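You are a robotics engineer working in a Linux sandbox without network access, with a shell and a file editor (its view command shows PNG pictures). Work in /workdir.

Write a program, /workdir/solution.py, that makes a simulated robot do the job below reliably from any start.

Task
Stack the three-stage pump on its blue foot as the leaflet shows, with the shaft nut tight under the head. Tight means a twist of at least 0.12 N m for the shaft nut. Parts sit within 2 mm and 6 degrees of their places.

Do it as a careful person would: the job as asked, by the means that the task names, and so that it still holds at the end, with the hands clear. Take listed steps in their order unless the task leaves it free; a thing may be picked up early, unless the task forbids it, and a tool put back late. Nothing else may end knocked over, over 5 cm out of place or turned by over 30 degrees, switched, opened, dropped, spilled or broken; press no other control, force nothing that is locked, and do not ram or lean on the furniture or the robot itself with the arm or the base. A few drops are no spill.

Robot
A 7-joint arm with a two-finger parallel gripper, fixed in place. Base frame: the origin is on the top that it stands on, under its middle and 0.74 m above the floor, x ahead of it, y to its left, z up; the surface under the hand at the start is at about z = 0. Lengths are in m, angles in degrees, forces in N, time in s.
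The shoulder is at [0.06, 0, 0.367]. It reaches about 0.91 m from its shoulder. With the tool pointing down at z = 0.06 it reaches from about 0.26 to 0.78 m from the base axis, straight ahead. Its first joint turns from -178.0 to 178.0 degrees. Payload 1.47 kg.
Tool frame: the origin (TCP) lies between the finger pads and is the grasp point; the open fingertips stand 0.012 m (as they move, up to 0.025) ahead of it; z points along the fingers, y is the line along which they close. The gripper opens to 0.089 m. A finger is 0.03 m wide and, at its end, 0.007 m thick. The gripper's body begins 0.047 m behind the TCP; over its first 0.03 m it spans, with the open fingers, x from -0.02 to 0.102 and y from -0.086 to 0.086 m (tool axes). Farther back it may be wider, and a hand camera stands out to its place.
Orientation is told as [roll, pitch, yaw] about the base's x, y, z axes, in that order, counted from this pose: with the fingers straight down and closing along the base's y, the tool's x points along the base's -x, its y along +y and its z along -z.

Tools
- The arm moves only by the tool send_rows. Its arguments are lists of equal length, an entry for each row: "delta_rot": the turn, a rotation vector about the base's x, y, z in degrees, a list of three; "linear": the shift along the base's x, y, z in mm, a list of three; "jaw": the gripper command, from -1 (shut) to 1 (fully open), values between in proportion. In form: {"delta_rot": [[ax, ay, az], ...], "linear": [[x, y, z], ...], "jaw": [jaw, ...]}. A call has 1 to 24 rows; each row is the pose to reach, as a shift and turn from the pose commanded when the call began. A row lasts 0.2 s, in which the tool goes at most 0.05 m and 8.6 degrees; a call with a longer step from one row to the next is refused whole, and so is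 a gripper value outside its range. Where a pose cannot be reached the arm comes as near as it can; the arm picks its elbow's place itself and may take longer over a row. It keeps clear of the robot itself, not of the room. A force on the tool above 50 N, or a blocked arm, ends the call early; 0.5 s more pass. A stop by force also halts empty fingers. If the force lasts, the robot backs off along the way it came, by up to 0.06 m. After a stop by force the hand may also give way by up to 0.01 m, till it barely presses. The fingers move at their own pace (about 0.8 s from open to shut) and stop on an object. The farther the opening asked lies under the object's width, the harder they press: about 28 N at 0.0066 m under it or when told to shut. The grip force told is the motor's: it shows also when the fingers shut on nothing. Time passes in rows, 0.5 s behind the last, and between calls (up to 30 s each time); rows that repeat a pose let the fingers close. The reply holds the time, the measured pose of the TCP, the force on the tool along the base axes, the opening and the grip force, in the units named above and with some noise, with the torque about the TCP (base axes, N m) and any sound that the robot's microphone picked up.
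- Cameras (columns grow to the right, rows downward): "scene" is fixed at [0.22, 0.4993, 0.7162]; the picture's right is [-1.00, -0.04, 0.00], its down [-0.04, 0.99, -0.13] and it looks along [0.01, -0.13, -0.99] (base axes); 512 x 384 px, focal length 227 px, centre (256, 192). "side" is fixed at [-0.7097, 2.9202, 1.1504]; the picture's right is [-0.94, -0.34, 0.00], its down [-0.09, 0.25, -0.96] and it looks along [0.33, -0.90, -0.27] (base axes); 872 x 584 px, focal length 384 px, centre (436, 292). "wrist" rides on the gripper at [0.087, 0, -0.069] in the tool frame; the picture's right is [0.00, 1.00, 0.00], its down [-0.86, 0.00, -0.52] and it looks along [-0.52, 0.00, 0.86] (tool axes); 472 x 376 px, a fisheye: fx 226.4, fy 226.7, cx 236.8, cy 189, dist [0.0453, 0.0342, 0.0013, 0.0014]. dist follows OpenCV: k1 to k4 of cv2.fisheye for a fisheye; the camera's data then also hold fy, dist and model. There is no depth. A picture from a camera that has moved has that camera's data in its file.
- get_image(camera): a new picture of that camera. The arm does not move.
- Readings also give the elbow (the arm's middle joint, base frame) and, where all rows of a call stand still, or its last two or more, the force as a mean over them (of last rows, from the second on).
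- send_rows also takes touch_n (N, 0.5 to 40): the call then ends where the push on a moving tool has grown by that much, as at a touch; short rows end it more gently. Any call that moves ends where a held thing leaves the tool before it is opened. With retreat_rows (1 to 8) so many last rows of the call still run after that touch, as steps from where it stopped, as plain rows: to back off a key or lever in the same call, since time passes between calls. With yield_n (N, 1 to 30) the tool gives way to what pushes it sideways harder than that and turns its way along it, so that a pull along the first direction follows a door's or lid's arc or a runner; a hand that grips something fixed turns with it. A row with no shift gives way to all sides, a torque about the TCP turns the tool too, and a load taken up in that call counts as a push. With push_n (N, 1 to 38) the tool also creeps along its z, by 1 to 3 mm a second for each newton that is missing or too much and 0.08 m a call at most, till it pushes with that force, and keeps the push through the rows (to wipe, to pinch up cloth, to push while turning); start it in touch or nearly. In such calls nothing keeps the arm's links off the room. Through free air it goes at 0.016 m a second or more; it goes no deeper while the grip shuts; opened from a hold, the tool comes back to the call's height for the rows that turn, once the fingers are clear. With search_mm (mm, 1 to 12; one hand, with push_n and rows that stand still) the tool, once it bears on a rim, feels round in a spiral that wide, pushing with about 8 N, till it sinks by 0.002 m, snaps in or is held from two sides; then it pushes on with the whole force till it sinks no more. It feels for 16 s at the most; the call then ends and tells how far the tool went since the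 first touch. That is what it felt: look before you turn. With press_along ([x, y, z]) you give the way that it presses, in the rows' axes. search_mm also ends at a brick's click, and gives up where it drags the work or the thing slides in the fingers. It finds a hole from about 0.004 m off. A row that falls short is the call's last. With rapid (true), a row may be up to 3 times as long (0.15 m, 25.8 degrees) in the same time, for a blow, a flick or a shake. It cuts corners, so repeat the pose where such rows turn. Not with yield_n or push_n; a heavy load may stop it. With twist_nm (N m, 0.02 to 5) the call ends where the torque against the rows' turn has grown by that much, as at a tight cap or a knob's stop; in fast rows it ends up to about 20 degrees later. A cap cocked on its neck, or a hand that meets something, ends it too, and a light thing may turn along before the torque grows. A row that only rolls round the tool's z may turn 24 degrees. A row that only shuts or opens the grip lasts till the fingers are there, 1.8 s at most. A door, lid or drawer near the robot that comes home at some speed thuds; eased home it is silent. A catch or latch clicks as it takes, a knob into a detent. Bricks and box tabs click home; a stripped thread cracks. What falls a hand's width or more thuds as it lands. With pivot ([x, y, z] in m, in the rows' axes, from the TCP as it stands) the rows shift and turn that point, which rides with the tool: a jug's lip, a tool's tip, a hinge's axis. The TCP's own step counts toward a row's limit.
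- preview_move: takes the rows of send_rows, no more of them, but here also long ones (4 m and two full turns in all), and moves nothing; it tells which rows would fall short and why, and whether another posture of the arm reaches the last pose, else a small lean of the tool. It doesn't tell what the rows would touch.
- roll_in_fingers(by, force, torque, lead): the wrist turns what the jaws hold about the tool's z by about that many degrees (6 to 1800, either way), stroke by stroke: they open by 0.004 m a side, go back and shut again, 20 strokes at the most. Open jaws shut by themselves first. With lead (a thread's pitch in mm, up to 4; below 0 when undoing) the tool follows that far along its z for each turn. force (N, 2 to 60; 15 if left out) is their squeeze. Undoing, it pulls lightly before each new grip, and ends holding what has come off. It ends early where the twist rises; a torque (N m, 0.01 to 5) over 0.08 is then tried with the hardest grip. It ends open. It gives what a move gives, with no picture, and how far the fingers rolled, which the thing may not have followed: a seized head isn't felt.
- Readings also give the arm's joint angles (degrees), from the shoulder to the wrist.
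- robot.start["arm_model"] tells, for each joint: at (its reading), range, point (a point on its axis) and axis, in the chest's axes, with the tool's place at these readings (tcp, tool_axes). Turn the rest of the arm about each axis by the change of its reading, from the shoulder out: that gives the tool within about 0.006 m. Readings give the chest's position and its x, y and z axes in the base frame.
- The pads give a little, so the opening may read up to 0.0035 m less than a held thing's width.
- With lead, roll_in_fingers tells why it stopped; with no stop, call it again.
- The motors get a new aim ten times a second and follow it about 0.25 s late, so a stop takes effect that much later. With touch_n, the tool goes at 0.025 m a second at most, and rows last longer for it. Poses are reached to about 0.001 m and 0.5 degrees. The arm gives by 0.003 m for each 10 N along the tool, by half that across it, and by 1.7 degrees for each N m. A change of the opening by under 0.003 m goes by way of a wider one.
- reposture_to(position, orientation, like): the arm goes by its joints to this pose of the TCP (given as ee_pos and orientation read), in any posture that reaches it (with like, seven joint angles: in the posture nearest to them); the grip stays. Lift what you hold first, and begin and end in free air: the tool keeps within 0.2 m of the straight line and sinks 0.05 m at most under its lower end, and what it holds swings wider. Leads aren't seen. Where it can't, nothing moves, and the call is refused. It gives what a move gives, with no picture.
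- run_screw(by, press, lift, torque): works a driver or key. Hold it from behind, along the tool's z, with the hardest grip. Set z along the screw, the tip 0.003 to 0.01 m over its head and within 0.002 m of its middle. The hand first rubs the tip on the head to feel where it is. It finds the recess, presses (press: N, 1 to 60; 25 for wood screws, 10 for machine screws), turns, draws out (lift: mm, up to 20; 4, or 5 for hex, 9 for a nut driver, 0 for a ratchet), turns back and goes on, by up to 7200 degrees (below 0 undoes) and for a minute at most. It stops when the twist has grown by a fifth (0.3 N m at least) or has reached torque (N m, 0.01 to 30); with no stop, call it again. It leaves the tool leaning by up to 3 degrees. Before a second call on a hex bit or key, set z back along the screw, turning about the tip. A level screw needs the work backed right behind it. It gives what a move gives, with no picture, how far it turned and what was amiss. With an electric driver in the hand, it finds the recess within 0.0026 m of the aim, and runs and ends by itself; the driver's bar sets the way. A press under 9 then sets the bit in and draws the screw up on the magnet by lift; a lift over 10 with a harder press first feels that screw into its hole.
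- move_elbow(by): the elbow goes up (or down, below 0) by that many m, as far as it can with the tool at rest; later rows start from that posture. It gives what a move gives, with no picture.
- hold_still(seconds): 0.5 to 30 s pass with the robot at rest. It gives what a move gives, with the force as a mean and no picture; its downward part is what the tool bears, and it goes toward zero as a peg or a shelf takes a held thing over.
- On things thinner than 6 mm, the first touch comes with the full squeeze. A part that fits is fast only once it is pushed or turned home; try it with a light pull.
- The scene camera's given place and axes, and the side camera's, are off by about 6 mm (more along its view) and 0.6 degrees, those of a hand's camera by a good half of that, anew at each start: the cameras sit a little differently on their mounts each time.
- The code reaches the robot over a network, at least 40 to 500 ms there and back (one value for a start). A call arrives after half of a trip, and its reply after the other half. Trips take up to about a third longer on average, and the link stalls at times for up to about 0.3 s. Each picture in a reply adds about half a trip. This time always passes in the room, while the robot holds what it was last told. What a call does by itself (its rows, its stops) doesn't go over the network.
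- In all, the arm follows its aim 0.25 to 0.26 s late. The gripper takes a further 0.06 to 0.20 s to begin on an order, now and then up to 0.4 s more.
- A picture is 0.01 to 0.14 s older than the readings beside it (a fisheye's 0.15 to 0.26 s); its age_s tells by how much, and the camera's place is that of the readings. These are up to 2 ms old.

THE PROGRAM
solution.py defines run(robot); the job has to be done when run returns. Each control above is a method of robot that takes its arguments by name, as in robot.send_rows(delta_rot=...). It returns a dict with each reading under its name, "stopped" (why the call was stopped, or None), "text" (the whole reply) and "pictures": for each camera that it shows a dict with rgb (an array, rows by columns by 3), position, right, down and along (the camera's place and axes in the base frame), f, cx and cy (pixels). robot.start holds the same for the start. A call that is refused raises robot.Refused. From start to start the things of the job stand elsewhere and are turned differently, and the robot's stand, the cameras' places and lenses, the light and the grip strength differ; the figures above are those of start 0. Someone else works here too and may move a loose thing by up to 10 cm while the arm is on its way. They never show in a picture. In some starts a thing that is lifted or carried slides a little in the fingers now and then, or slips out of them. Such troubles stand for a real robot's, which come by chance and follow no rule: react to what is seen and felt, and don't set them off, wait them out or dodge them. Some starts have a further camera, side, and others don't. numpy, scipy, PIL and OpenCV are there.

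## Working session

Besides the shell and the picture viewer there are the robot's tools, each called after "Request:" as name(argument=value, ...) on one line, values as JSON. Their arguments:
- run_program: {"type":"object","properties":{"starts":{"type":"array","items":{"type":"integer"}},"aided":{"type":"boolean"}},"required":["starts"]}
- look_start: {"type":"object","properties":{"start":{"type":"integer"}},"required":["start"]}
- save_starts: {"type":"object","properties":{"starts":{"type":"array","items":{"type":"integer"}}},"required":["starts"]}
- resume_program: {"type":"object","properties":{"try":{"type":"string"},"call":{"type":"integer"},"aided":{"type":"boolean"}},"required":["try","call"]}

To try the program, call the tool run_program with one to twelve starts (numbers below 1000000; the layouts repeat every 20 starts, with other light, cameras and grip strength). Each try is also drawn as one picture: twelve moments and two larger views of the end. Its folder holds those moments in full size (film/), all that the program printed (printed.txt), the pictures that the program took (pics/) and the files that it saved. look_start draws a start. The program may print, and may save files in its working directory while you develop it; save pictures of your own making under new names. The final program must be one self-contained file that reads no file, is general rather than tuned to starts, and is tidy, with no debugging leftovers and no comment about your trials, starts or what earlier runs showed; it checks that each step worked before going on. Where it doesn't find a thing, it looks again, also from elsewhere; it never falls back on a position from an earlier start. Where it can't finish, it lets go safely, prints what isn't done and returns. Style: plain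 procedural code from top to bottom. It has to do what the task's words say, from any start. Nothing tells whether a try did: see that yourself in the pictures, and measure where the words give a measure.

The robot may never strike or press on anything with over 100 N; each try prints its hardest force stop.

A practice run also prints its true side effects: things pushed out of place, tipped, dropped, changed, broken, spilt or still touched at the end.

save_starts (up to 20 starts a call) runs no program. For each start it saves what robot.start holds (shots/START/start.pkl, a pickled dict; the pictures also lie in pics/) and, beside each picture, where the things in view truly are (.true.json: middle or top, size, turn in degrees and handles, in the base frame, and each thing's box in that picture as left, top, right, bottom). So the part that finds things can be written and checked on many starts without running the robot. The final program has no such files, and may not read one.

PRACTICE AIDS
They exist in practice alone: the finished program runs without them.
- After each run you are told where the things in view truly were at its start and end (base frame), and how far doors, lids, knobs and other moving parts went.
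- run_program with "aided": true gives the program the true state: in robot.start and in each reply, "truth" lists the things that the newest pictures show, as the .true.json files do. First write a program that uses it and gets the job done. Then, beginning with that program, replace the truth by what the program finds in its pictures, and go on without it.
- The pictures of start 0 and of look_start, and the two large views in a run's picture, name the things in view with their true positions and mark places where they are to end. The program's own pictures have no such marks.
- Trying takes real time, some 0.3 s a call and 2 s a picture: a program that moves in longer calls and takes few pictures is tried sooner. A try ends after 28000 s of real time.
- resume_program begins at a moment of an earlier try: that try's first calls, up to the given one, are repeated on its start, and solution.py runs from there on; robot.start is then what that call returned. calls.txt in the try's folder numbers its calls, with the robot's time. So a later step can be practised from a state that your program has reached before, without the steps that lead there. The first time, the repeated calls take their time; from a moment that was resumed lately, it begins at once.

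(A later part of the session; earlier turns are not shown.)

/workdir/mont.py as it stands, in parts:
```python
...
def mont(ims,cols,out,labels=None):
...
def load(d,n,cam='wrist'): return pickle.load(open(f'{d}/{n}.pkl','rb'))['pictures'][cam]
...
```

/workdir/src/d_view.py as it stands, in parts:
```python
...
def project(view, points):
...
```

```bash
cd /workdir && cat src/e_find.py
```

```text
# ---------------------------------------------------------------- finding things on the bench

# Seen from above: the height of the thing's middle, then (material, inner radius, outer radius, share expected).
LOOKS = {
    "foot": (0.025, [("blue", 0.012, 0.04, 0.9), ("grey", 0.056, 0.064, 0.7), ("bench", 0.095, 0.11, 0.6)]),
    "head": (0.014, [("blue", 0.018, 0.041, 0.9), ("bench", 0.052, 0.062, 0.7)]),
    "chamber": (0.019, [("grey", 0.024, 0.043, 0.8), ("bench", 0.058, 0.068, 0.7)]),
    "impeller": (0.007, [("brass", 0.012, 0.033, 0.9), ("bench", 0.04, 0.05, 0.7)]),
    "spacer": (0.008, [("black", 0.004, 0.011, 0.75), ("bench", 0.018, 0.025, 0.7)]),
    "nut": (0.01, [("steel", 0.003, 0.009, 0.5), ("bench", 0.016, 0.023, 0.75)]),
}
RADIUS = dict(foot=0.066, head=0.0455, chamber=0.0455, impeller=0.036, spacer=0.0105, nut=0.01)
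HEIGHT = dict(head=0.038, chamber=0.038, impeller=0.016, spacer=0.016, nut=0.015)
SHAFT_TOP = 0.132


def open_pixels(job, view):
    """The pixels hidden neither by the hand nor by the pump."""
    if job.foot is None:
        return view.free
    balls = [[*job.foot[:2], z, 0.009] for z in np.arange(0.03, SHAFT_TOP, 0.005)]
    balls += [[*job.foot[:2], z, 0.045] for z in np.arange(0.02, job.stack_top, 0.01)]
    return without_balls(view, view.free, np.array(balls))


def things_in_view(job, view, kinds):
    """What one picture shows standing on the bench."""
    height = view.position[2]
    pitch = height / 190
    grid = flat_grid(at_height(view.position, 0.012), 1.3 * height, pitch)
    uv = project(view, grid)
    free = pixels_at(open_pixels(job, view), uv)
    found = []
    for kind in kinds:
        z, bands = LOOKS[kind]
        score = fit = 1.0
        for material, inner, outer, expected in bands:
            kernel = band_kernel(inner, outer, pitch)
            share = cv2.filter2D(pixels_at(materials(job, view)[material], uv) * free, -1, kernel)
            share /= np.maximum(cv2.filter2D(free, -1, kernel), 0.6)
            score, fit = score * np.minimum(share / expected, 1.0), fit * share
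        peaks = (fit == maximum_filter(fit, int(2 * RADIUS[kind] / pitch))) & (score > 0.88)
        for index in map(tuple, np.argwhere(peaks)):
            sight = grid[index] - view.position
            place = at_height(view.position + sight * (z - height) / sight[2], 0.0)
            if radius(place) < 0.95:
                found.append(SimpleNamespace(kind=kind, place=place, flats=None, support=score[index] ** 8,
                                             doubt=0.015 * np.linalg.norm(sight) / fit[index]))
    return found


def shows_bare_bench(job, view, thing):
    """Whether the picture shows clearly that the thing is not at its place."""
    z, ((material, inner, outer, expected), *_) = LOOKS[thing.kind]
    sight = thing.place - view.position
    if np.linalg.norm(sight) > min(0.7, 1.6 * view.position[2]):
        return False
    slack = min(thing.doubt, 0.012) if RADIUS[thing.kind] < 0.02 else 0.0
    centres = flat_grid(at_height(thing.place, z), slack, 0.003).reshape(-1, 1, 3)
    band = centres + heading(np.arange(0, 360, 15)) * np.resize([0.75 * inner + 0.25 * outer, 0.75 * outer], (24, 1))
    if sample(view, open_pixels(job, view), band).mean() < 0.9:
        return False
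    return sample(view, materials(job, view)[material], band).mean(-1).max() < 0.4 * expected


def note_things(job, views, keep=None):
    """Brings the list of loose parts up to date with new pictures; keep is one that has just been measured."""
    sightings = [thing for view in views for thing in things_in_view(job, view, HEIGHT)]
    sightings.sort(key=lambda thing: (RADIUS[thing.kind] < 0.02, thing.doubt))
    kept = [] if keep is None else [keep]
    for thing in sightings + job.things:
        if (thing is keep or apart(thing.place, job.foot) < 0.07 + RADIUS[thing.kind] * 0.8
                or polytope_gap(job.leaflet, thing.place + UP * 0.005) < 0
                or any(kind == thing.kind and apart(thing.place, place) < 0.02 for kind, place in job.mirages)
                or any(shows_bare_bench(job, view, thing) for view in views)):
            continue
        same = [other for other in kept
                if apart(thing.place, other.place) < 0.9 * (RADIUS[thing.kind] + RADIUS[other.kind])]
        if not same:
            kept.append(thing)
        elif same[0].kind == thing.kind:
            same[0].support += thing.support
    job.things = kept


def find_leaflet(job, views):
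    """Fits the leaning sheet behind the foot; returns the faces of the space that it and its stand take."""
    pictures = [cv2.blur(materials(job, view)["bench"], (3, 3)) * view.free for view in views]

    def best_of(directions, backs, sides, slack):
        sheet = [(x, s) for x in np.linspace(slack - 0.21, 0.21 - slack, 7) for s in (slack, 0.08, 0.16, 0.24)]
        beside = [(x, s) for x in (-0.21 - slack, 0.21 + slack) for s in (0.0, 0.02, 0.05, 0.08)]
        points = np.array([(x, s * 0.5, s * 0.866) for x, s in sheet + beside]
                          + [(x, -slack, 0.0) for x in np.linspace(-0.2, 0.2, 9)])
        direction, back, side = (a.ravel() for a in np.meshgrid(directions, backs, sides))
        world = (job.foot + heading(direction - 90)[:, None] * (side[:, None] + points[:, 0])[..., None]
                 + heading(direction)[:, None] * (back[:, None] + points[:, 1])[..., None] + UP * points[:, 2:])
        bench = np.max([sample(view, picture, world) for view, picture in zip(views, pictures)], 0)
        score = bench[:, len(sheet):].mean(1) - bench[:, :len(sheet)].mean(1)
        k = score.argmax()
        return direction[k], back[k], side[k], score[k]

    fine = np.linspace(-1, 1, 11)
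    direction, back, side, score = best_of(np.arange(0, 360, 6), np.arange(0.08, 0.36, 0.02),
                                           np.arange(-0.21, 0.22, 0.03), 0.022)
    direction, back, side, _ = best_of(direction + 7 * fine, back + 0.025 * fine, side + 0.04 * fine, 0.01)
    if score < 0.9:
        return None
    behind, along = heading(direction), heading(direction - 90)
    edge = job.foot + behind * back + along * side
    return faces([(0.5 * UP - 0.866 * behind, edge), (UP, UP * 0.27), (behind, edge + behind * 0.6),
                  (along, edge + along * 0.215), (-along, edge - along * 0.215)])


# ---------------------------------------------------------------- measuring the foot and the camera's mount

def screw_places(foot, turn):
    return at_height(foot, 0.011) + heading(turn + 45 + 90 * np.arange(4)) * 0.056 * np.sqrt(2)


def screw_likeness(view, centre, half, pitch):
    """A grid at the height of the screw heads, and how much each point looks like a dark head."""
    pad = int(0.008 / pitch) + 1
    grid = flat_grid(at_height(centre, 0.011), half + pad * pitch, pitch)
    light, free = sample(view, view.colour[..., 2].copy(), grid), sample(view, view.free, grid)
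    rim = band_kernel(0.005, 0.0072, pitch)
    around = cv2.filter2D(light, -1, rim)
    uneven = np.sqrt(np.maximum(cv2.filter2D(light ** 2, -1, rim) - around ** 2, 0))
    likeness = around - cv2.filter2D(light, -1, band_kernel(0.0025, 0.0046, pitch)) - 0.7 * uneven
    likeness *= cv2.filter2D(free, -1, rim) > 0.99
    return grid[pad:-pad, pad:-pad], likeness[pad:-pad, pad:-pad]


def place_plate(view, near):
    """The rough middle and turn of the foot's plate from one picture above it."""
    grid, likeness = screw_likeness(view, near, 0.11, 0.001)
    likeness = maximum_filter(likeness.clip(0, 0.3), 3)
    best = []
    for turn in range(90):
        corners = np.round((screw_places(np.zeros(3), turn)[:, :2]) / 0.001).astype(int) + 110
        total = sum(likeness[i - 25:i + 26, j - 25:j + 26] for i, j in corners)
        i, j = np.unravel_index(total.argmax(), total.shape)
        best.append((total.max(), turn, at_height(grid[85 + i, 85 + j], 0.0)))
    _, turn, centre = max(best, key=lambda entry: entry[0])
    return centre, float(turn)


def screws_seen(view, foot, turn, within):
    """The pixels of the screw heads that show, by their number."""
    seen = {}
    for number, place in enumerate(screw_places(foot, turn)):
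        grid, likeness = screw_likeness(view, place, within, 0.0002)
        index = np.unravel_index(likeness.argmax(), likeness.shape)
        if likeness[index] > 0.06 and 0 < min(index) and max(index) < len(grid) - 1:
            seen[number] = project(view, grid[index])
    return seen


def fit_foot(job, views):
    """Solves for the foot's place and the camera's mount together; tells whether the pictures agree."""
    for within in (0.008, 0.004, 0.003):
        sightings = [(view, screws_seen(view, job.foot, job.foot_turn, within)) for view in views]

        def misses(x):
            places, out = screw_places(x[:2] / 1000, x[2]), [x[3:] / [30, 30, 30, 3, 3, 3]]
            for view, seen in sightings:
                mount_camera(view, x[3:] * [0.001, 0.001, 0.001, 1, 1, 1])
                out += [project(view, places[number]) - pixel for number, pixel in seen.items()]
            return np.concatenate(out)

        guess = np.r_[job.foot[:2] * 1000, job.foot_turn, job.mount[:3] * 1000, job.mount[3:]]
        x = least_squares(misses, guess, loss="soft_l1", f_scale=0.3).x
        job.foot, job.foot_turn, job.mount = at_height(x[:2] / 1000, 0.0), x[2], np.r_[x[3:6] / 1000, x[6:]]
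        left = np.abs(misses(x)[6:])
    return (left < 0.5).sum() >= 22 and np.median(left) < 0.3


# ---------------------------------------------------------------- measuring a part by its edges

# The round edges that show from above, as (radius, height over the part's underside).
RINGS = {
    "spacer": [(0.0104, 0.016), (0.0073, 0.0)],
    "chamber": [(0.0453, 0.038), (0.0428, 0.038), (0.0188, 0.009), (0.0146, 0.009)],
    "impeller": [(0.0358, 0.0072), (0.0106, 0.016)],
    "nut": [(0.0052, 0.015)],
    "head": [(0.0453, 0.011), (0.0194, 0.038), (0.0138, 0.038)],
}
# The hexagons, as (width across the flats, height).
HEXAGON = {"impeller": (0.0142, 0.016), "nut": (0.017, 0.0135)}


def ring_edges(rings):
    """Points on the rings and their directions along them."""
    angles = np.arange(0, 360, 7.5)
    return (np.vstack([heading(angles) * r + UP * z for r, z in rings]),
            np.vstack([heading(angles + 90)] * len(rings)))


def hexagon_edges(across, z, flats):
    angles = np.repeat(flats + 60 * np.arange(6), 5)
    along = heading(angles + 90)
    return heading(angles) * across / 2 + along * np.resize(np.linspace(-0.2, 0.2, 5), (30, 1)) * across + UP * z, along


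def edge_match(view, edges, places, tilt=np.eye(3)):
    """How well the picture's edges follow the model's, for each of the places."""
    points = np.reshape(places, (-1, 1, 3)) + edges[0] @ tilt.T
    uv = project(view, points)
    along = project(view, points + edges[1] @ tilt.T * 1e-4) - uv
    along /= np.linalg.norm(along, axis=-1, keepdims=True)
    du, dv = (pixels_at(slope, uv) for slope in view.slopes)
    crossing = np.linalg.norm(du * along[..., 1:] - dv * along[..., :1], axis=-1)
    running = np.linalg.norm(du * along[..., :1] + dv * along[..., 1:], axis=-1)
    free = pixels_at(view.free, uv)
    return ((np.sqrt(crossing) - np.sqrt(running)) * free).sum(-1) / np.maximum(free.sum(-1), 0.3 * free.shape[-1])


def best_place(view, edges, near, within, tilt=np.eye(3)):
    """The place near the given one, at the same height, where the model's edges fit best, and how well."""
    for half, pitch in ((within, 0.0006), (0.0008, 0.0001)):
        places = flat_grid(near, half, pitch).reshape(-1, 3)
        match = edge_match(view, edges, places, tilt)
        near = places[match.argmax()]
    return near, match.max()


def find_flats(view, across, z, place, tilt=np.eye(3)):
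    """The direction of a hexagon's flats, and how well it fits."""
    angles = np.arange(0, 60, 1.0)
    match = np.array([edge_match(view, hexagon_edges(across, z, a), flat_grid(place, 0.0003, 0.0003), tilt).max()
                      for a in angles])
    return np.degrees(np.angle(np.sum((match - match.mean()).clip(0) * np.exp(6j * np.radians(angles))))) / 6, match.max()
```

```bash
cd /workdir && cat src/f_room.py src/g_look.py
```

```text
# ---------------------------------------------------------------- keeping clear of things

def faces(planes):
    """A convex space from (outward normal, point) pairs."""
    return np.array([[*normal, -np.dot(normal, point)] for normal, point in planes])


def box(centre, turn, half_length, half_width, bottom, top):
    sides = [(heading(turn + 90 * k), half) for k, half in enumerate([half_length, half_width] * 2)]
    return faces([(normal, at_height(centre, 0.0) + normal * half) for normal, half in sides]
                 + [(UP, UP * top), (-UP, UP * bottom)])


def polytope_gap(space, points):
    return (points @ space[:, :3].T + space[:, 3]).max(-1)


def cylinder_gap(balls, centre, size, top):
    out, over = np.hypot(balls[:, 0] - centre[0], balls[:, 1] - centre[1]) - size, balls[:, 2] - top
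    return (np.hypot(out.clip(0), over.clip(0)) + np.minimum(np.maximum(out, over), 0) - balls[:, 3]).min()


def shaft_gap(job, balls):
    return cylinder_gap(balls, job.foot, 0.007, SHAFT_TOP)


def pump_gap(job, balls):
    plate = polytope_gap(box(job.foot, job.foot_turn, 0.066, 0.066, -1.0, 0.012), balls[:, :3]) - balls[:, 3]
    return min(shaft_gap(job, balls), plate.min(), cylinder_gap(balls, job.foot, 0.066, 0.031),
               cylinder_gap(balls, job.foot, 0.048, job.stack_top))


def room_gap(job, balls, but=None):
    """The least gap between the balls and the leaflet, the robot's stand and the loose parts."""
    stand = box([0.001, 0.041], 0.0, 0.137, 0.172, 0.067, 0.101)
    gaps = [(polytope_gap(job.leaflet, balls[:, :3]) - balls[:, 3]).min() - 0.008,
            (polytope_gap(stand, balls[:, :3]) - balls[:, 3]).min(), cylinder_gap(balls, SHOULDER, 0.064, 0.3)]
    low = balls[balls[:, 2] - balls[:, 3] < 0.07]
    if len(low):
        gaps += [cylinder_gap(low, thing.place, RADIUS[thing.kind] + thing.doubt, HEIGHT[thing.kind])
                 for thing in job.things if thing is not but]
    return min(gaps)


def held_balls(held):
    """The part in the hand, as balls in tool axes."""
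    size, top = RADIUS[held.kind] - 0.003, HEIGHT[held.kind] - 0.003
    points = np.vstack([heading(np.arange(0, 360, 20)) * r + UP * z
                        for r, z in ((size, 0.003), (size, top), (0.6 * size, 0.003), (0.25 * size, 0.003))])
    return np.c_[held.offset + points @ held.axes.T, np.full(len(points), 0.004)]


def path_gap(job, path, opening, held=None, but=None):
    """The least gap that the hand and what it holds keep along a path."""
    fine = np.vstack([path] + [path[:-1] + np.diff(path, axis=0) * share for share in (1 / 3, 2 / 3)])
    poses = from_polar(fine)
    hand = placed(hand_balls(opening), *poses)
    balls = hand if held is None else np.vstack([hand, placed(held_balls(held), *poses)])
    behind_fingers = hand[hand[:, 3] > 0.01]
    return min(room_gap(job, balls, but), pump_gap(job, balls), (behind_fingers[:, 2] - behind_fingers[:, 3]).min())


def joint_frames(arm, angles):
    """Points on the joints' axes, those axes, and the tool's pose for joint angles in radians."""
    turned, moved, points, axes = np.eye(3), np.zeros(3), [], []
    for point, axis, angle in zip(arm.points, arm.axes, angles - arm.angles):
        points.append(turned @ point + moved)
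        axes.append(turned @ axis)
        step = cv2.Rodrigues(axes[-1] * angle)[0]
        turned, moved = step @ turned, step @ (moved - points[-1]) + points[-1]
    return np.array(points), np.array(axes), turned @ arm.tool[0] + moved, turned @ arm.tool[1]


def arm_passes(job, path):
    """Follows the path with a model of the arm: it has to reach, and its wrist and forearm have to keep clear."""
    arm, angles, balls = job.arm, np.radians(job.reading["joint angles"]), []
    for position, tool in zip(*from_polar(path)):
        for _ in range(8):
            points, axes, tcp, now = joint_frames(arm, angles)
            error = np.r_[position - tcp, 0.3 * cv2.Rodrigues(tool @ now.T)[0].ravel()]
            if np.linalg.norm(error) < 0.002:
                break
            room = np.minimum(angles - arm.limits[0], arm.limits[1] - angles)
            jacobian = np.vstack([np.cross(axes, tcp - points).T, 0.3 * axes.T])
            eased = jacobian * np.clip(room / 0.3, 0.15, 1.0)
            inverse = eased.T @ np.linalg.inv(jacobian @ eased.T + 2e-4 * np.eye(6))
            drift = -0.02 * angles * [0, 0, 1, 0, 0.3, 0, 0.3]
            angles = np.clip(angles + inverse @ (error - jacobian @ drift) + drift, *arm.limits)
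        if np.linalg.norm(error) > 0.008:
            return False
        balls += [[*(points[5] + axes[5] * side), 0.052] for side in (-0.04, 0.0, 0.04)]
        balls += [[*(points[5] - axes[4] * back + axes[5] * side), 0.052]
                  for back in (0.06, 0.12, 0.2) for side in (-0.03, 0.03)]
    balls = np.array(balls)
    low_wrist = placed(np.array([[-0.076, 0.0, -0.247, 0.055]]), *from_polar(path))
    return (shaft_gap(job, np.vstack([balls, low_wrist])) > 0.005
            and (polytope_gap(job.leaflet, balls[:, :3]) - balls[:, 3]).min() > 0.015)


def routes(start, goal, heights):
    """Lists of corners from start to goal: at each travel height, direct or by way of the easy middle reach."""
    for height in heights:
        for near, far in ((0.0, 1.0), (0.3, 0.68), (0.48, 0.58)):
            a, b = start.copy(), goal.copy()
            for corner in (a, b):
                corner[1:3] = np.clip(corner[1], near, far), max(corner[2], height)
            if near == 0.0 or a[1] != start[1] or b[1] != goal[1]:
                yield [start, a, b, goal]


def find_route(job, goal, opening, held=None, then=(), heights=(0.12, 0.2, 0.27, 0.34)):
    """A clear path to the polar pose goal, from which the arm also reaches the poses in then; or None."""
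    start = polar_pose(job)
    ends = min(path_gap(job, end[None], opening, held) for end in (start, goal))
    tried = 0
    if abs(goal[3] - start[3]) < 40 and np.linalg.norm(from_polar(goal)[0] - from_polar(start)[0]) < 0.06:
        heights = (0.0, *heights)
    for corners in routes(start, goal, heights):
        path = through(corners)
        if path_gap(job, np.vstack([start, path]), opening, held) < min(0.012, ends - 0.002):
            continue
        whole = through([*corners, *then])
        if arm_passes(job, whole) and previewed(job, whole):
            return path
        tried += 1
        if tried == 5:
            break
    return None


# ---------------------------------------------------------------- looking around

def camera_over(job, place, height, turn, lean):
    """The polar pose that puts the camera over a place."""
    axes = leaning(azimuth(place) + turn, lean)
    return to_polar(at_height(place, height) - axes @ job.camera_offset, axes)


def view_from(job, goal):
    """Goes to a polar pose and takes a picture; None where there is no way."""
    if path_gap(job, goal[None], job.reading["opening"]) < 0.012:
        return None
    path = find_route(job, goal, job.reading["opening"])
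    if path is None or not follow(job, path):
        return None
    return take_view(job)


def sweep(job, reach, lean, azimuths):
    """Pictures from an arc high over the bench, beginning at its nearer end."""
    views = []
    for az in sorted(azimuths, reverse=bool(polar_pose(job)[0] > np.mean(azimuths))):
        start, goal = polar_pose(job), np.array([az, reach, 0.345, 0.0, lean, 0.0])
        if start[2] < 0.32:
            path = find_route(job, goal, job.reading["opening"])
        else:
            path = through([start, np.r_[start[:2], max(start[2], 0.345), start[3:]], np.r_[start[0], goal[1:]], goal])
        if path is not None and follow(job, path):
            views.append(take_view(job))
    return views


def survey(job):
    """Finds the foot, the leaflet and the parts from above everything on the bench."""
    views, feet = [], []
    for reach, lean, azimuths in SWEEPS:
        views += sweep(job, reach, lean, azimuths)
        job.bench = bench_colour(views)
        feet = [foot for view in views for foot in things_in_view(job, view, ["foot"]) if radius(foot.place) < 0.72]
        if feet:
            break
    if not feet:
        raise GiveUp("the blue foot was not found")
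    job.foot = min(feet, key=lambda foot: foot.doubt).place
    leaflet = None
    for turns, lean in (((-75, 75, 0), 25), ((-130, -40, 40, 130), 10)):
        for turn in turns:
            goal = camera_over(job, job.foot, 0.43, turn, lean)
            path = through([polar_pose(job), goal])
            if previewed(job, path) and follow(job, path):
                views.append(take_view(job))
        leaflet = find_leaflet(job, views)
        if leaflet is not None:
            break
    if leaflet is None:
        raise GiveUp("the leaflet's stand was not found, so there is no safe way down to the bench")
    job.leaflet, job.overview = leaflet, views
    note_things(job, views)


def measure_foot(job):
    """Measures the foot, and with it the camera's mount, on the plate's screws from several sides."""
    views = []
    for turn, lean, height in ((0, 36, 0.29), (70, 30, 0.28), (35, 5, 0.27), (-35, 5, 0.27), (-70, 30, 0.28),
                               (-110, 15, 0.29), (110, 15, 0.29), (0, 15, 0.31), (45, 30, 0.32), (-45, 30, 0.32)):
        view = view_from(job, camera_over(job, job.foot, height, turn, lean))
        if view is None:
            continue
        views.append(view)
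        if len(views) >= 4:
            job.foot, job.foot_turn = place_plate(views[0], job.foot)
            if fit_foot(job, views):
                for view in views + job.overview:
                    mount_camera(view, job.mount)
                    view.free = free_pixels(view, 0.001)
                job.things, job.overview = [], job.overview + views
                note_things(job, job.overview)
                return
            views.append(views.pop(0))
    raise GiveUp("the foot could not be measured")


def look_again(job, kind):
    """Searches the bench anew, from other places each time, until a part of this kind shows."""
    job.mirages = []
    for _ in SWEEPS:
        job.searches += 1
        note_things(job, sweep(job, *SWEEPS[job.searches % len(SWEEPS)]))
        if any(thing.kind == kind for thing in job.things):
            return
```

```bash
cd /workdir && cat src/h_pick.py src/i_put.py src/z_run.py
```

```text
# ---------------------------------------------------------------- picking a part up

# The fingers' lowest corner over the part's underside, their opening before the grip, and the width gripped.
GRIPS = {
    "spacer": SimpleNamespace(low=0.003, opening=0.036, width=0.0207),
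    "chamber": SimpleNamespace(low=0.018, opening=0.024, width=0.0055),
    "impeller": SimpleNamespace(low=0.0085, opening=0.036, width=0.0215),
    "nut": SimpleNamespace(low=0.003, opening=0.034, width=0.017),
    "head": SimpleNamespace(low=0.015, opening=0.056, width=0.0388),
}
CHAMBER_WALL = 0.0428


def grip_pose(kind, place, direction, lean, side):
    """The tool's pose for gripping a part that stands at place; a chamber is taken by its wall on one side."""
    grip, axes, tilt = GRIPS[kind], leaning(direction, lean), np.radians(lean)
    height = grip.low + tip_ahead(grip.width) * np.cos(tilt) + 0.015 * abs(np.sin(tilt))
    along = (grip.low + 0.02 - height) / np.cos(tilt)
    return place + UP * (grip.low + 0.02) + axes[:, 2] * along + axes[:, 1] * side * CHAMBER_WALL, axes


def as_held(thing, position, axes):
    """A standing part's place and axes in the tool frame; its x axis points at a flat of its hexagon."""
    return SimpleNamespace(kind=thing.kind, offset=axes.T @ (thing.place - position),
                           axes=axes.T @ rotation(UP * (thing.flats or 0.0)))


def grip_choices(job, kind):
    """All ways to take a part of this kind, as (thing, direction, lean, side), the handiest first."""
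    things = sorted((thing for thing in job.things if thing.kind == kind), key=lambda thing: -thing.support)
    leans = {0: 0, 40: 130, 20: 150, -20: 170} if kind == "nut" else {40: 0, 48: 60, 20: 150, 0: 170, -20: 190}
    choices, now = [], polar_pose(job)
    for rank, thing in enumerate(things):
        az = azimuth(thing.place)
        turns = np.arange(-165, 166, 15.0)
        if kind == "nut" and thing.flats is not None:
            turns = wrap(thing.flats + 90 + 60 * np.arange(6) - az)
        base = 250 * apart(thing.place, job.foot) + 1000 * (rank >= job.left[kind]) - 300 * (thing is job.target)
        for lean, penalty in leans.items():
            for turn in turns:
                for side in (-1, 1) if kind == "chamber" else (0,):
                    cost = base + penalty + 0.7 * abs(turn) + 0.2 * abs(turn - now[3]) + 40 * job.failures.count(
                        (kind, round(turn / 15), lean, side))
                    choices.append((cost, thing, az + turn, lean, side))
    return [choice[1:] for choice in sorted(choices, key=lambda choice: choice[0])]


def ways_out(grip):
    """Corners that take a gripped part off the bench: straight up, or first out from under the robot's stand."""
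    up, lifted, out = np.eye(6)[2] * 0.05, np.eye(6)[2] * 0.01, np.eye(6)[1] * 0.05
    return [[grip + up], [grip + lifted, grip + lifted + out, grip + up + out],
            [grip + up * 0.4, grip + up - out], [grip + lifted, grip + lifted - out, grip + up - out]]


def grip_moves(job, thing, direction, lean, side):
    """The hover pose, the grip pose and the way out for one choice, if the hand has room for them."""
    position, axes = grip_pose(thing.kind, thing.place, direction, lean, side)
    grip, shape = to_polar(position, axes), GRIPS[thing.kind]
    wrist = position - axes[:, 2] * 0.247 - SHOULDER - UP * 0.367
    if not 0.17 < np.linalg.norm(wrist) < 0.7:
        return
    rise = max(0.046, 0.013 + HEIGHT[thing.kind] + 0.02) - shape.low
    for back in (UP * rise, -axes[:, 2] * rise / -axes[2, 2]):
        hover = to_polar(position + back, axes)
        if path_gap(job, np.array([hover, grip]), shape.opening, but=thing) < 0.004:
            continue
        held = as_held(thing, position, axes)
        for way in ways_out(grip):
            if path_gap(job, np.array([grip, *way]), shape.width, held, but=thing) > 0.0:
                yield hover, grip, way
                break


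def plan_grip(job, kind):
    for choice in grip_choices(job, kind):
        for hover, grip, way in grip_moves(job, *choice):
            spare = grip + np.eye(6)[1] * 0.004 * np.sign(grip[1] - 0.45)
            path = find_route(job, hover, GRIPS[kind].opening, then=[spare, grip, *way])
            if path is not None:
                return choice, path
    return None, None


def inspect(job, view, thing):
    """Measures a part from close by; tells whether it stands where it was expected, the right way up."""
    edges = ring_edges(RINGS[thing.kind])
    place, match = best_place(view, edges, thing.place, 0.016)
    if match < 0.25:
        return False
    thing.place, thing.doubt = place, 0.001
    if thing.kind in HEXAGON:
        thing.flats, _ = find_flats(view, *HEXAGON[thing.kind], place)
    return True


def holds(job, kind):
    return abs(job.reading["opening"] - GRIPS[kind].width) < 0.003 and job.reading["grasp_force"] > 5


def pick(job, kind):
    """Takes a part of this kind off the bench; returns how it sits in the hand, or None."""
    choice, path = plan_grip(job, kind)
    if choice is None:
        look_again(job, kind)
        return None
    thing, direction, lean, side = choice
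    job.target, job.jaw = thing, jaw_for(GRIPS[kind].opening)
    if not follow(job, path):
        back_off(job)
        return None
    shift(job, np.zeros(3), rest=1)
    view, expected = take_view(job), thing.place
    found = inspect(job, view, thing)
    note_things(job, [view], keep=thing if found else None)
    if not found:
        job.things = [other for other in job.things if other is not thing]
        job.mirages.append((kind, expected))
        return None
    if kind == "nut":
        off = wrap(thing.flats + 90 - direction, 60)
        if abs(off) > 5:
            return None
        direction += off
    moves = next(grip_moves(job, thing, direction, lean, side), None)
    if moves is None or apart(thing.place, expected) > 0.012:
        return None
    hover, grip, way = moves
    settle(job, *from_polar(hover), rounds=2)
    position, axes = from_polar(grip)
    reached = shift(job, position + UP * 0.001 - pose(job)[0], step=0.005, touch_n=6)
    if reached:
        settle(job, position, axes, rounds=2)
    if abs(pose(job)[0][2] - position[2]) < 0.003:
        set_opening(job, 0.0)
        if holds(job, kind):
            held = as_held(thing, *pose(job))
            held.offset[1] = -side * CHAMBER_WALL
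            job.things = [other for other in job.things if other is not thing]
            follow(job, through([polar_pose(job), *way], step=0.015))
            return held
        set_opening(job, GRIPS[kind].opening)
    job.failures.append((kind, round(wrap(direction - azimuth(thing.place)) / 15), lean, side))
    follow(job, through([polar_pose(job), hover]))
    return None


def back_off(job):
    """Rises after a move that was stopped."""
    shift(job, UP * 0.04, step=0.005, touch_n=10)


# ---------------------------------------------------------------- putting a part on

def held_pose(job, held):
    """The middle of the held part's underside, and its axes, in the base frame."""
    position, axes = pose(job)
    return position + axes @ held.offset, axes @ held.axes


def carrying_pose(held, place, direction):
    """The tool's pose, fingers towards direction, that holds the part upright with its underside at place."""
    up = held.axes[:, 2]
    across = np.array([0.0, 1.0, 0.0]) - up * up[1]
    across /= np.linalg.norm(across)
    axes = np.array([heading(direction - 90), UP, np.cross(heading(direction - 90), UP)]).T @ np.array(
        [across, up, np.cross(across, up)])
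    return place - axes @ held.offset, axes


def flats_off(job, held, direction):
    """How far the held part has to turn for its hexagon to match the shaft's."""
    flat = carrying_pose(held, np.zeros(3), direction)[1] @ held.axes[:, 0]
    return wrap(job.shaft_flats - np.degrees(np.arctan2(flat[1], flat[0])), 60)


def check_held(job, held):
    """Measures how the part sits in the fingers now; tells whether it was recognised there."""
    view, edges = take_view(job), ring_edges(RINGS[held.kind])
    place, axes = held_pose(job, held)
    position, tool = pose(job)
    near, _ = best_place(view, edges, place, 0.005, axes)

    def moved(x):
        return near + x[:3] / 1000, rotation(tool[:, 1] * x[3] + np.cross(tool[:, 1], UP) * x[4]) @ axes

    def misfit(x):
        return -edge_match(view, edges, *moved(x))[0] + 0.004 * (x[2] ** 2 + x[3] ** 2 / 4 + x[4] ** 2)

    fit = minimize(misfit, np.zeros(5), method="Nelder-Mead",
                   options=dict(initial_simplex=np.vstack([np.zeros(5), np.diag([0.4, 0.4, 1, 2, 1])]), xatol=0.03))
    if -fit.fun < 0.25:
        return False
    place, axes = moved(fit.x)
    held.offset, held.axes = tool.T @ (place - position), tool.T @ axes
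    return True


def plan_placing(job, held, seat):
    """A direction for the fingers in which the part goes down the shaft, and the path to above it."""
    az, now = azimuth(job.foot), polar_pose(job)[3]
    turns = np.arange(-120, 121, 15.0)
    if held.kind == "impeller":
        turns = wrap(flats_off(job, held, az) + 60 * np.arange(6))
    width = GRIPS[held.kind].width
    for turn in sorted(turns, key=lambda turn: abs(turn) + 0.3 * abs(turn - now)):
        over, down = (to_polar(*carrying_pose(held, at_height(job.foot, z), az + turn))
                      for z in (SHAFT_TOP + 0.014, seat))
        hand = placed(hand_balls(width + 0.014), *from_polar(through([over, down], step=0.01)))
        behind_fingers = hand[hand[:, 3] > 0.01]
        if room_gap(job, hand) < 0.006 or (seat < 0.1 and shaft_gap(job, behind_fingers) < 0.003):
            continue
        spare = np.eye(6)[3] * (12 if held.kind == "impeller" else 4)
        path = find_route(job, over, width, held, then=[over + spare, over - spare, over, down, over],
                          heights=(over[2], over[2] + 0.05, 0.3, 0.38))
        if path is not None:
            return az + turn, path
    return None, None


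def lower(job, held, height, force=10):
    """Lowers the held part until it bears or is a little under height; returns how high its underside is."""
    drop = held_pose(job, held)[0][2] - height + 0.004
    shift(job, -UP * drop, step=0.004, rest=2, touch_n=force)
    return held_pose(job, held)[0][2]


def let_go(job, held, clear_height):
    """Opens the fingers and rises until their tips are over clear_height."""
    set_opening(job, GRIPS[held.kind].opening - 0.002)
    shift(job, UP * max(clear_height + 0.032 - pose(job)[0][2], 0.03), step=0.008, touch_n=12)


def set_down(job, held):
    """Stands the held part on a free, easily reached spot of the bench."""
    here, now = pose(job)[0], polar_pose(job)
    spots = [SHOULDER + heading(az) * r for az in np.arange(-80, 111, 6) for r in (0.46, 0.52, 0.58)]
    for spot in sorted(spots, key=lambda spot: apart(spot, here))[:60]:
        ball = np.array([[*spot[:2], 0.02, RADIUS[held.kind]]])
        disc = flat_grid(spot, 0.07, 0.02).reshape(-1, 3)
        bench = np.max([sample(view, materials(job, view)["bench"] * view.free, disc) for view in job.overview], 0)
        if min(room_gap(job, ball), pump_gap(job, ball)) < 0.04 or bench.mean() < 0.8:
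            continue
        for turn in (np.clip(now[3], -45, 45), 0, 60, -60):
            over, down = (to_polar(*carrying_pose(held, at_height(spot, z), azimuth(spot) + turn)) for z in (0.05, 0.0))
            if path_gap(job, np.array([over, down]), GRIPS[held.kind].opening, held) < 0.008:
                continue
            path = find_route(job, over, GRIPS[held.kind].width, held, then=[down], heights=(over[2], 0.2, 0.3))
            if path is None:
                continue
            if follow(job, path):
                lower(job, held, 0.0, force=5)
                let_go(job, held, 0.055)
                job.target = SimpleNamespace(kind=held.kind, place=spot, flats=None, support=9.0, doubt=0.004)
                job.things.append(job.target)
            return
    raise GiveUp(f"there is no free spot for the {held.kind}")


def slide_on(job, held, seat, direction):
    """Takes a spacer, chamber, impeller or the head down to its seat; tells whether it got there."""
    for attempt in range(3):
        if not check_held(job, held):
            return False
        if held.kind == "impeller":
            direction += flats_off(job, held, direction)
        settle(job, *carrying_pose(held, at_height(job.foot, SHAFT_TOP + 0.006), direction))
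        height = lower(job, held, seat)
        if not holds(job, held.kind):
            return False
        if height < seat + 0.0025:
            let_go(job, held, SHAFT_TOP + 0.014)
            return True
        shift(job, UP * (SHAFT_TOP + 0.014 - height), step=0.006, touch_n=20)
    return False


def screw_on(job, held, seat, direction):
    """Sets the nut on the shaft's thread and runs it down until it is tight."""
    settle(job, *carrying_pose(held, at_height(job.foot, SHAFT_TOP + 0.004), direction), rounds=4)
    lower(job, held, SHAFT_TOP - 0.003, force=4)
    for _ in range(5):
        job.reading = job.robot.roll_in_fingers(by=1800, lead=1.5, torque=0.2)
        print(job.reading["text"][:900])
        if job.reading["stopped"]:
            break
    let_go(job, held, SHAFT_TOP + 0.02)
    return True


def fit_part(job, kind, seat):
    for _ in range(14):
        held = pick(job, kind)
        if held is None:
            continue
        upright_hand = held.axes[2, 2] < -0.998
        direction, path = plan_placing(job, held, seat) if upright_hand or kind != "nut" else (None, None)
        if path is not None and follow(job, path):
            if (screw_on if kind == "nut" else slide_on)(job, held, seat, direction):
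                return
        if holds(job, kind):
            set_down(job, held)
        else:
            look_again(job, kind)
    raise GiveUp(f"the {kind} could not be put on")


# ---------------------------------------------------------------- the job

# The leaflet's steps: each part with the height of its underside when seated.
STEPS = [(kind, seat + 0.032 * stage) for stage in range(3)
         for kind, seat in (("spacer", 0.023), ("chamber", 0.028), ("impeller", 0.039))]
STEPS += [("nut", 0.119), ("head", 0.124)]


def new_job(robot):
    start, model = robot.start, robot.start["arm_model"]
    chest = np.array(start["chest position"])
    position, axes = np.array(start["ee_pos"]), tool_axes(start["orientation"])
    arm = SimpleNamespace(angles=np.radians(model["at"]), limits=np.radians(model["range"]).T,
                          points=np.array(model["point"]) + chest, axes=np.array(model["axis"]), tool=(position, axes))
    return SimpleNamespace(
        robot=robot, reading=start, jaw=1.0, arm=arm, mount=np.zeros(6), bench=None, overview=[], searches=0,
        camera_offset=axes.T @ (np.array(start["pictures"]["wrist"]["position"]) - position),
        foot=None, foot_turn=0.0, shaft_flats=0.0, stack_top=0.033, leaflet=faces([(UP, UP * 0.27)]),
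        things=[], mirages=[], failures=[], target=None,
        left={kind: sum(step[0] == kind for step in STEPS) for kind in HEIGHT})


def run(robot):
    job, done = new_job(robot), 0
    try:
        survey(job)
        measure_foot(job)
        job.shaft_flats = job.foot_turn + 90
        for kind, seat in STEPS:
            fit_part(job, kind, seat)
            job.left[kind] -= 1
            job.stack_top = max(job.stack_top, seat + HEIGHT[kind])
            done += 1
    except (GiveUp, robot.Refused) as trouble:
        print(f"Stopped: {trouble}. Not put on: {', '.join(kind for kind, _ in STEPS[done:])}.")
```

```bash
cd /workdir && ls runs | tail -5 && ls runs/012_start109 | head -20 && ls runs/012_start109/pics | head -30 && cat mont.py lib.py sv.py devlib.py | head -150
```

```text
011_start116
011_start117
011_start118
011_start119
012_start109
all.py
calls.txt
film
film.png
log.txt
pics
printed.txt
solution.py
000_scene.json
000_scene.png
000_side.json
000_side.png
000_wrist.json
000_wrist.png
002_wrist.json
002_wrist.png
005_wrist.json
005_wrist.png
007_wrist.json
007_wrist.png
009_wrist.json
009_wrist.png
012_wrist.json
012_wrist.png
014_wrist.json
014_wrist.png
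016_wrist.json
016_wrist.png
022_wrist.json
022_wrist.png
026_wrist.json
026_wrist.png
029_wrist.json
029_wrist.png
033_wrist.json
033_wrist.png
036_wrist.json
036_wrist.png
import sys,pickle,cv2,numpy as np
def mont(ims,cols,out,labels=None):
    h=max(i.shape[0] for i in ims); w=max(i.shape[1] for i in ims)
    rows=(len(ims)+cols-1)//cols
    M=np.zeros((rows*h,cols*w,3),np.uint8)
    for k,i in enumerate(ims):
        if i.ndim==2: i=np.dstack([i]*3)
        i=np.ascontiguousarray(i[:,:,::-1]).astype(np.uint8)
        if labels: cv2.putText(i,str(labels[k]),(4,16),0,0.55,(0,0,255),2)
        M[k//cols*h:k//cols*h+i.shape[0],k%cols*w:k%cols*w+i.shape[1]]=i
    cv2.imwrite(out,M)
def load(d,n,cam='wrist'): return pickle.load(open(f'{d}/{n}.pkl','rb'))['pictures'][cam]
if __name__=='__main__':
    d=sys.argv[1]; sc=float(sys.argv[2]); cols=int(sys.argv[3]); names=sys.argv[4:]
    mont([cv2.resize(load(d,n)['rgb'],None,fx=sc,fy=sc,interpolation=cv2.INTER_CUBIC) for n in names],cols,'tmp/m.png',names)
import glob,pickle,numpy as np
G={}
def build(upto='z'):
    src=''.join(open(f).read() for f in sorted(glob.glob('/workdir/src/*.py')) if f.split('/')[-1][0]<=upto)
    exec(compile(src,'all','exec'),G); return G
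import types
L=types.SimpleNamespace(**build())
def fakejob(): return L.SimpleNamespace(mount=np.zeros(6),reading=None)
def view_of(job,p,opening=0.0889):
    A=np.array([p['right'],p['down'],p['along']]); C=np.array([[0,1,0],[-0.856,0,-0.517],[-0.517,0,0.856]])
    R=L.Rotation.from_matrix(A.T@C).as_matrix(); pos=np.array(p['position'])-R@[0.0865,0,-0.0685]
    job.reading=dict(ee_pos=pos,orientation=L.orientation_of(R),opening=opening)
    return L.make_view(job,p)
NAME={'shaft spacer':'spacer','stage chamber':'chamber','stage impeller':'impeller','pump head':'head','shaft nut':'nut'}
def fakejob(): return L.SimpleNamespace(mount=np.zeros(6),reading=None,foot=None,stack_top=0.033,things=[],mirages=[],leaflet=None)
from mont import *
from devlib import *
import os
def rundir(s):
    d=f'runs/011_start{100+s}'
    return d if os.path.exists(d) else f'runs/010_start{100+s}'
def survey(s): return [load(rundir(s),f'v{k}') for k in range(6)]
def struth(s):
    from lay import truth
    T=truth(s)
    for k in range(6):
        for t in pickle.load(open(f'{rundir(s)}/v{k}.pkl','rb')).get('truth',[]):
            if not any(t['name']==u['name'] and np.allclose(t['centre'],u['centre'],atol=0.003) for u in T): T.append(t)
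    return T
import numpy as np, cv2, pickle
from scipy.spatial.transform import Rotation as Rot
R0=np.diag([-1.,1.,-1.])
def Rof(o): return Rot.from_euler('xyz',o,degrees=True).as_matrix()@R0
def ori(R): return Rot.from_matrix(R@R0.T).as_euler('xyz',degrees=True).tolist()
def down(yaw): return Rof([0,0,yaw])
CAMP=np.array([0.087,0,-0.069]); 
CAMR=np.array([[0,1,0],[-0.856,0,-0.517],[-0.517,0,0.856]]).T
def tool_for_cam(pos,along,dn):
    a=np.array(along,float);a/=np.linalg.norm(a)
    d=np.array(dn,float);d-=a*(a@d);d/=np.linalg.norm(d)
    C=np.array([np.cross(d,a),d,a]).T
    R=C@CAMR.T
    R=Rot.from_matrix(R).as_matrix()
    return np.array(pos)-R@CAMP,R
class Arm:
    def __init__(s,robot):
        s.r=robot; s.last=robot.start; s.sync(); s.jaw=1.0; s.n=0; s.log=[]
    def sync(s):
        s.p=np.array(s.last['ee_pos']); s.R=Rof(s.last['orientation'])
    def mp(s): return np.array(s.last['ee_pos'])
    def mR(s): return Rof(s.last['orientation'])
    def go(s,p=None,R=None,jaw=None,step=0.04,hold=0,**kw):
        p=s.p if p is None else np.array(p,float); R=s.R if R is None else R
        if jaw is not None: s.jaw=jaw
        while True:
            d=p-s.p; rv=Rot.from_matrix(R@s.R.T).as_rotvec(degrees=True)
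            n=max(1,int(np.ceil(np.linalg.norm(d)/step)),int(np.ceil(np.linalg.norm(rv)/8)))
            m=min(n,24-hold)
            fr=[(i+1)/n for i in range(m)]+[m/n]*hold
            s.last=s.r.send_rows(delta_rot=[(rv*f).tolist() for f in fr],linear=[(d*f*1000).tolist() for f in fr],jaw=[s.jaw]*len(fr),**kw)
            if s.last['stopped']:
                print('STOP',s.last['stopped']); s.sync(); return s.last
            s.p=s.p+d*m/n; s.R=Rot.from_rotvec(rv*m/n,degrees=True).as_matrix()@s.R
            if m==n: return s.last
    def rep(s,p,R,like=None):
        kw={} if like is None else {'like':list(like)}
        s.last=s.r.reposture_to(position=list(map(float,p)),orientation=ori(R),**kw)
        s.p=np.array(p,float); s.R=R
        return s.last
    def pic(s,name,cam='wrist'):
        r=s.r.get_image(camera=cam)
        pickle.dump(r,open(name+'.pkl','wb'))
        return r
def axes(p): return np.array([p['right'],p['down'],p['along']],float)
def project(p,X):
    q=(np.asarray(X,float)-p['position'])@axes(p).T
    if 'dist' in p:
        r=np.hypot(q[...,0],q[...,1])+1e-12; t=np.arctan2(r,q[...,2]); k=p['dist']; t2=t*t
        s=t*(1+t2*(k[0]+t2*(k[1]+t2*(k[2]+t2*k[3]))))/r
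        return np.stack([p['cx']+p['f']*q[...,0]*s,p['cy']+p['fy']*q[...,1]*s],-1)
    return np.stack([p['cx']+p['f']*q[...,0]/q[...,2],p['cy']+p['f']*q[...,1]/q[...,2]],-1)
def ray(p,uv):
    uv=np.asarray(uv,float)
    x=(uv[...,0]-p['cx'])/p['f']; y=(uv[...,1]-p['cy'])/p.get('fy',p['f'])
    if 'dist' in p:
        d=np.hypot(x,y)+1e-12; t=d.copy(); k=p['dist']
        for _ in range(12):
            t2=t*t; t=d/(1+t2*(k[0]+t2*(k[1]+t2*(k[2]+t2*k[3]))))
        v=np.stack([x/d*np.sin(t),y/d*np.sin(t),np.cos(t)],-1)
    else:
        v=np.stack([x,y,np.ones_like(x)],-1); v/=np.linalg.norm(v,axis=-1,keepdims=True)
    return v@axes(p)
def hit(p,uv,z):
    v=ray(p,uv); return p['position']+v*((z-p['position'][2])/v[...,2])[...,None]
def ortho(p,c,z,half,res):
    g=np.arange(-half,half+1e-9,res); X,Y=np.meshgrid(c[0]+g,c[1]-g)
    uv=project(p,np.stack([X,Y,np.full_like(X,z)],-1)).astype(np.float32)
    return cv2.remap(p['rgb'],uv[...,0],uv[...,1],cv2.INTER_CUBIC)
def err(a,p,R): return np.round((a.mp()-p)*1000,2),np.round(Rot.from_matrix(a.mR()@R.T).as_rotvec(degrees=True),2)
def mv(a,p=None,R=None,fix=0,verbose=False,**kw):
    a.sync(); p=a.p.copy() if p is None else np.array(p,float); R=a.R if R is None else R
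    r=a.go(p,R,**kw)
    if verbose: print('  ',*err(a,p,R))
    for k in range(fix):
        a.sync(); r=a.go(p,R)
        if verbose: print('    ',*err(a,p,R))
    return r
def lean(psi,th):
    psi,th=np.radians([psi,th]); h=np.array([np.cos(psi),np.sin(psi),0]); up=np.array([0,0,1.])
    z=np.sin(th)*h-np.cos(th)*up; x=np.cos(th)*h+np.sin(th)*up
    return np.array([x,np.cross(z,x),z]).T
def tip(w): return 0.012+np.sqrt(0.055**2-(w/2-0.009)**2)-0.04204
def jawof(w): return float(np.clip(w/0.0889*2-1,-1,1))
def show(a,tag=''):
    r=a.last; print(tag,r['time_s'],r['ee_pos'],r['orientation'],'F',r.get('mean force',r['contact_force']),'M',r['moment'],'w',r['opening'],r['grasp_force'],(r['stopped'] or '')[:60],{k:v for k,v in r.items() if not k.startswith('stopped') and k not in ('text','time_s','ee_pos','orientation','contact_force','mean force','moment','opening','grasp_force','joint angles','elbow',"joints allow a turn about the tool's z of",'chest position','chest axes','truth','pictures')} or '')
def rel(a,d,n=1,hold=0,rot=(0,0,0),**kw):
    d=np.array(d,float); rot=np.array(rot,float); fr=[(i+1)/n for i in range(n)]+[1]*hold
    a.last=a.r.send_rows(delta_rot=[(rot*f).tolist() for f in fr],linear=[(d*f*1000).tolist() for f in fr],jaw=[a.jaw]*len(fr),**kw); return a.last
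def jaw(a,w):
    a.jaw=jawof(w); return rel(a,(0,0,0),hold=2)
def settle(a,p,R,n=3):
    mv(a,p,R)
    for k in range(n):
        e=p-a.mp(); rv=Rot.from_matrix(R@a.mR().T).as_rotvec(degrees=True)
        rel(a,e/(k+1),rot=rv/(k+1))
```

View /workdir/start0/pics/000_wrist.png

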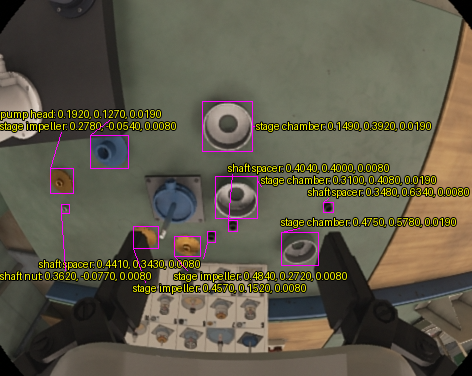

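```bash
cd /workdir && cat > tmp/a.py <<'E'
import sys; sys.path.insert(0,'/workdir')
from mont import *
import json
ims=[]
for n in (26,29,33,36):
    im=cv2.imread(f'runs/012_start109/pics/{n:03d}_wrist.png')[:,:,::-1]
    p=json.load(open(f'runs/012_start109/pics/{n:03d}_wrist.json'))
    if n==26: print(p)
    from devlib import project
    uv=project(p,np.array([0.435,0.33,0.06]))
    u,v=uv.round().astype(int)
    ims.append(cv2.resize(im[max(v-85,0):v+85,u-85:u+85],None,fx=3,fy=3,interpolation=cv2.INTER_CUBIC))
mont(ims,2,'tmp/m.png')
E
python3 tmp/a.py
```

```text
{'position': [0.4344, 0.3319, 0.4303], 'right': [0.8916, 0.4529, -0.001], 'down': [0.4504, -0.8864, 0.1066], 'along': [0.0474, -0.0955, -0.9943], 'f': 226.4, 'cx': 236.8, 'cy': 189.0, 'fy': 226.7, 'dist': [0.0453, 0.0342, 0.0013, 0.0014], 'model': 'fisheye', 'age_s': 0.19}
```

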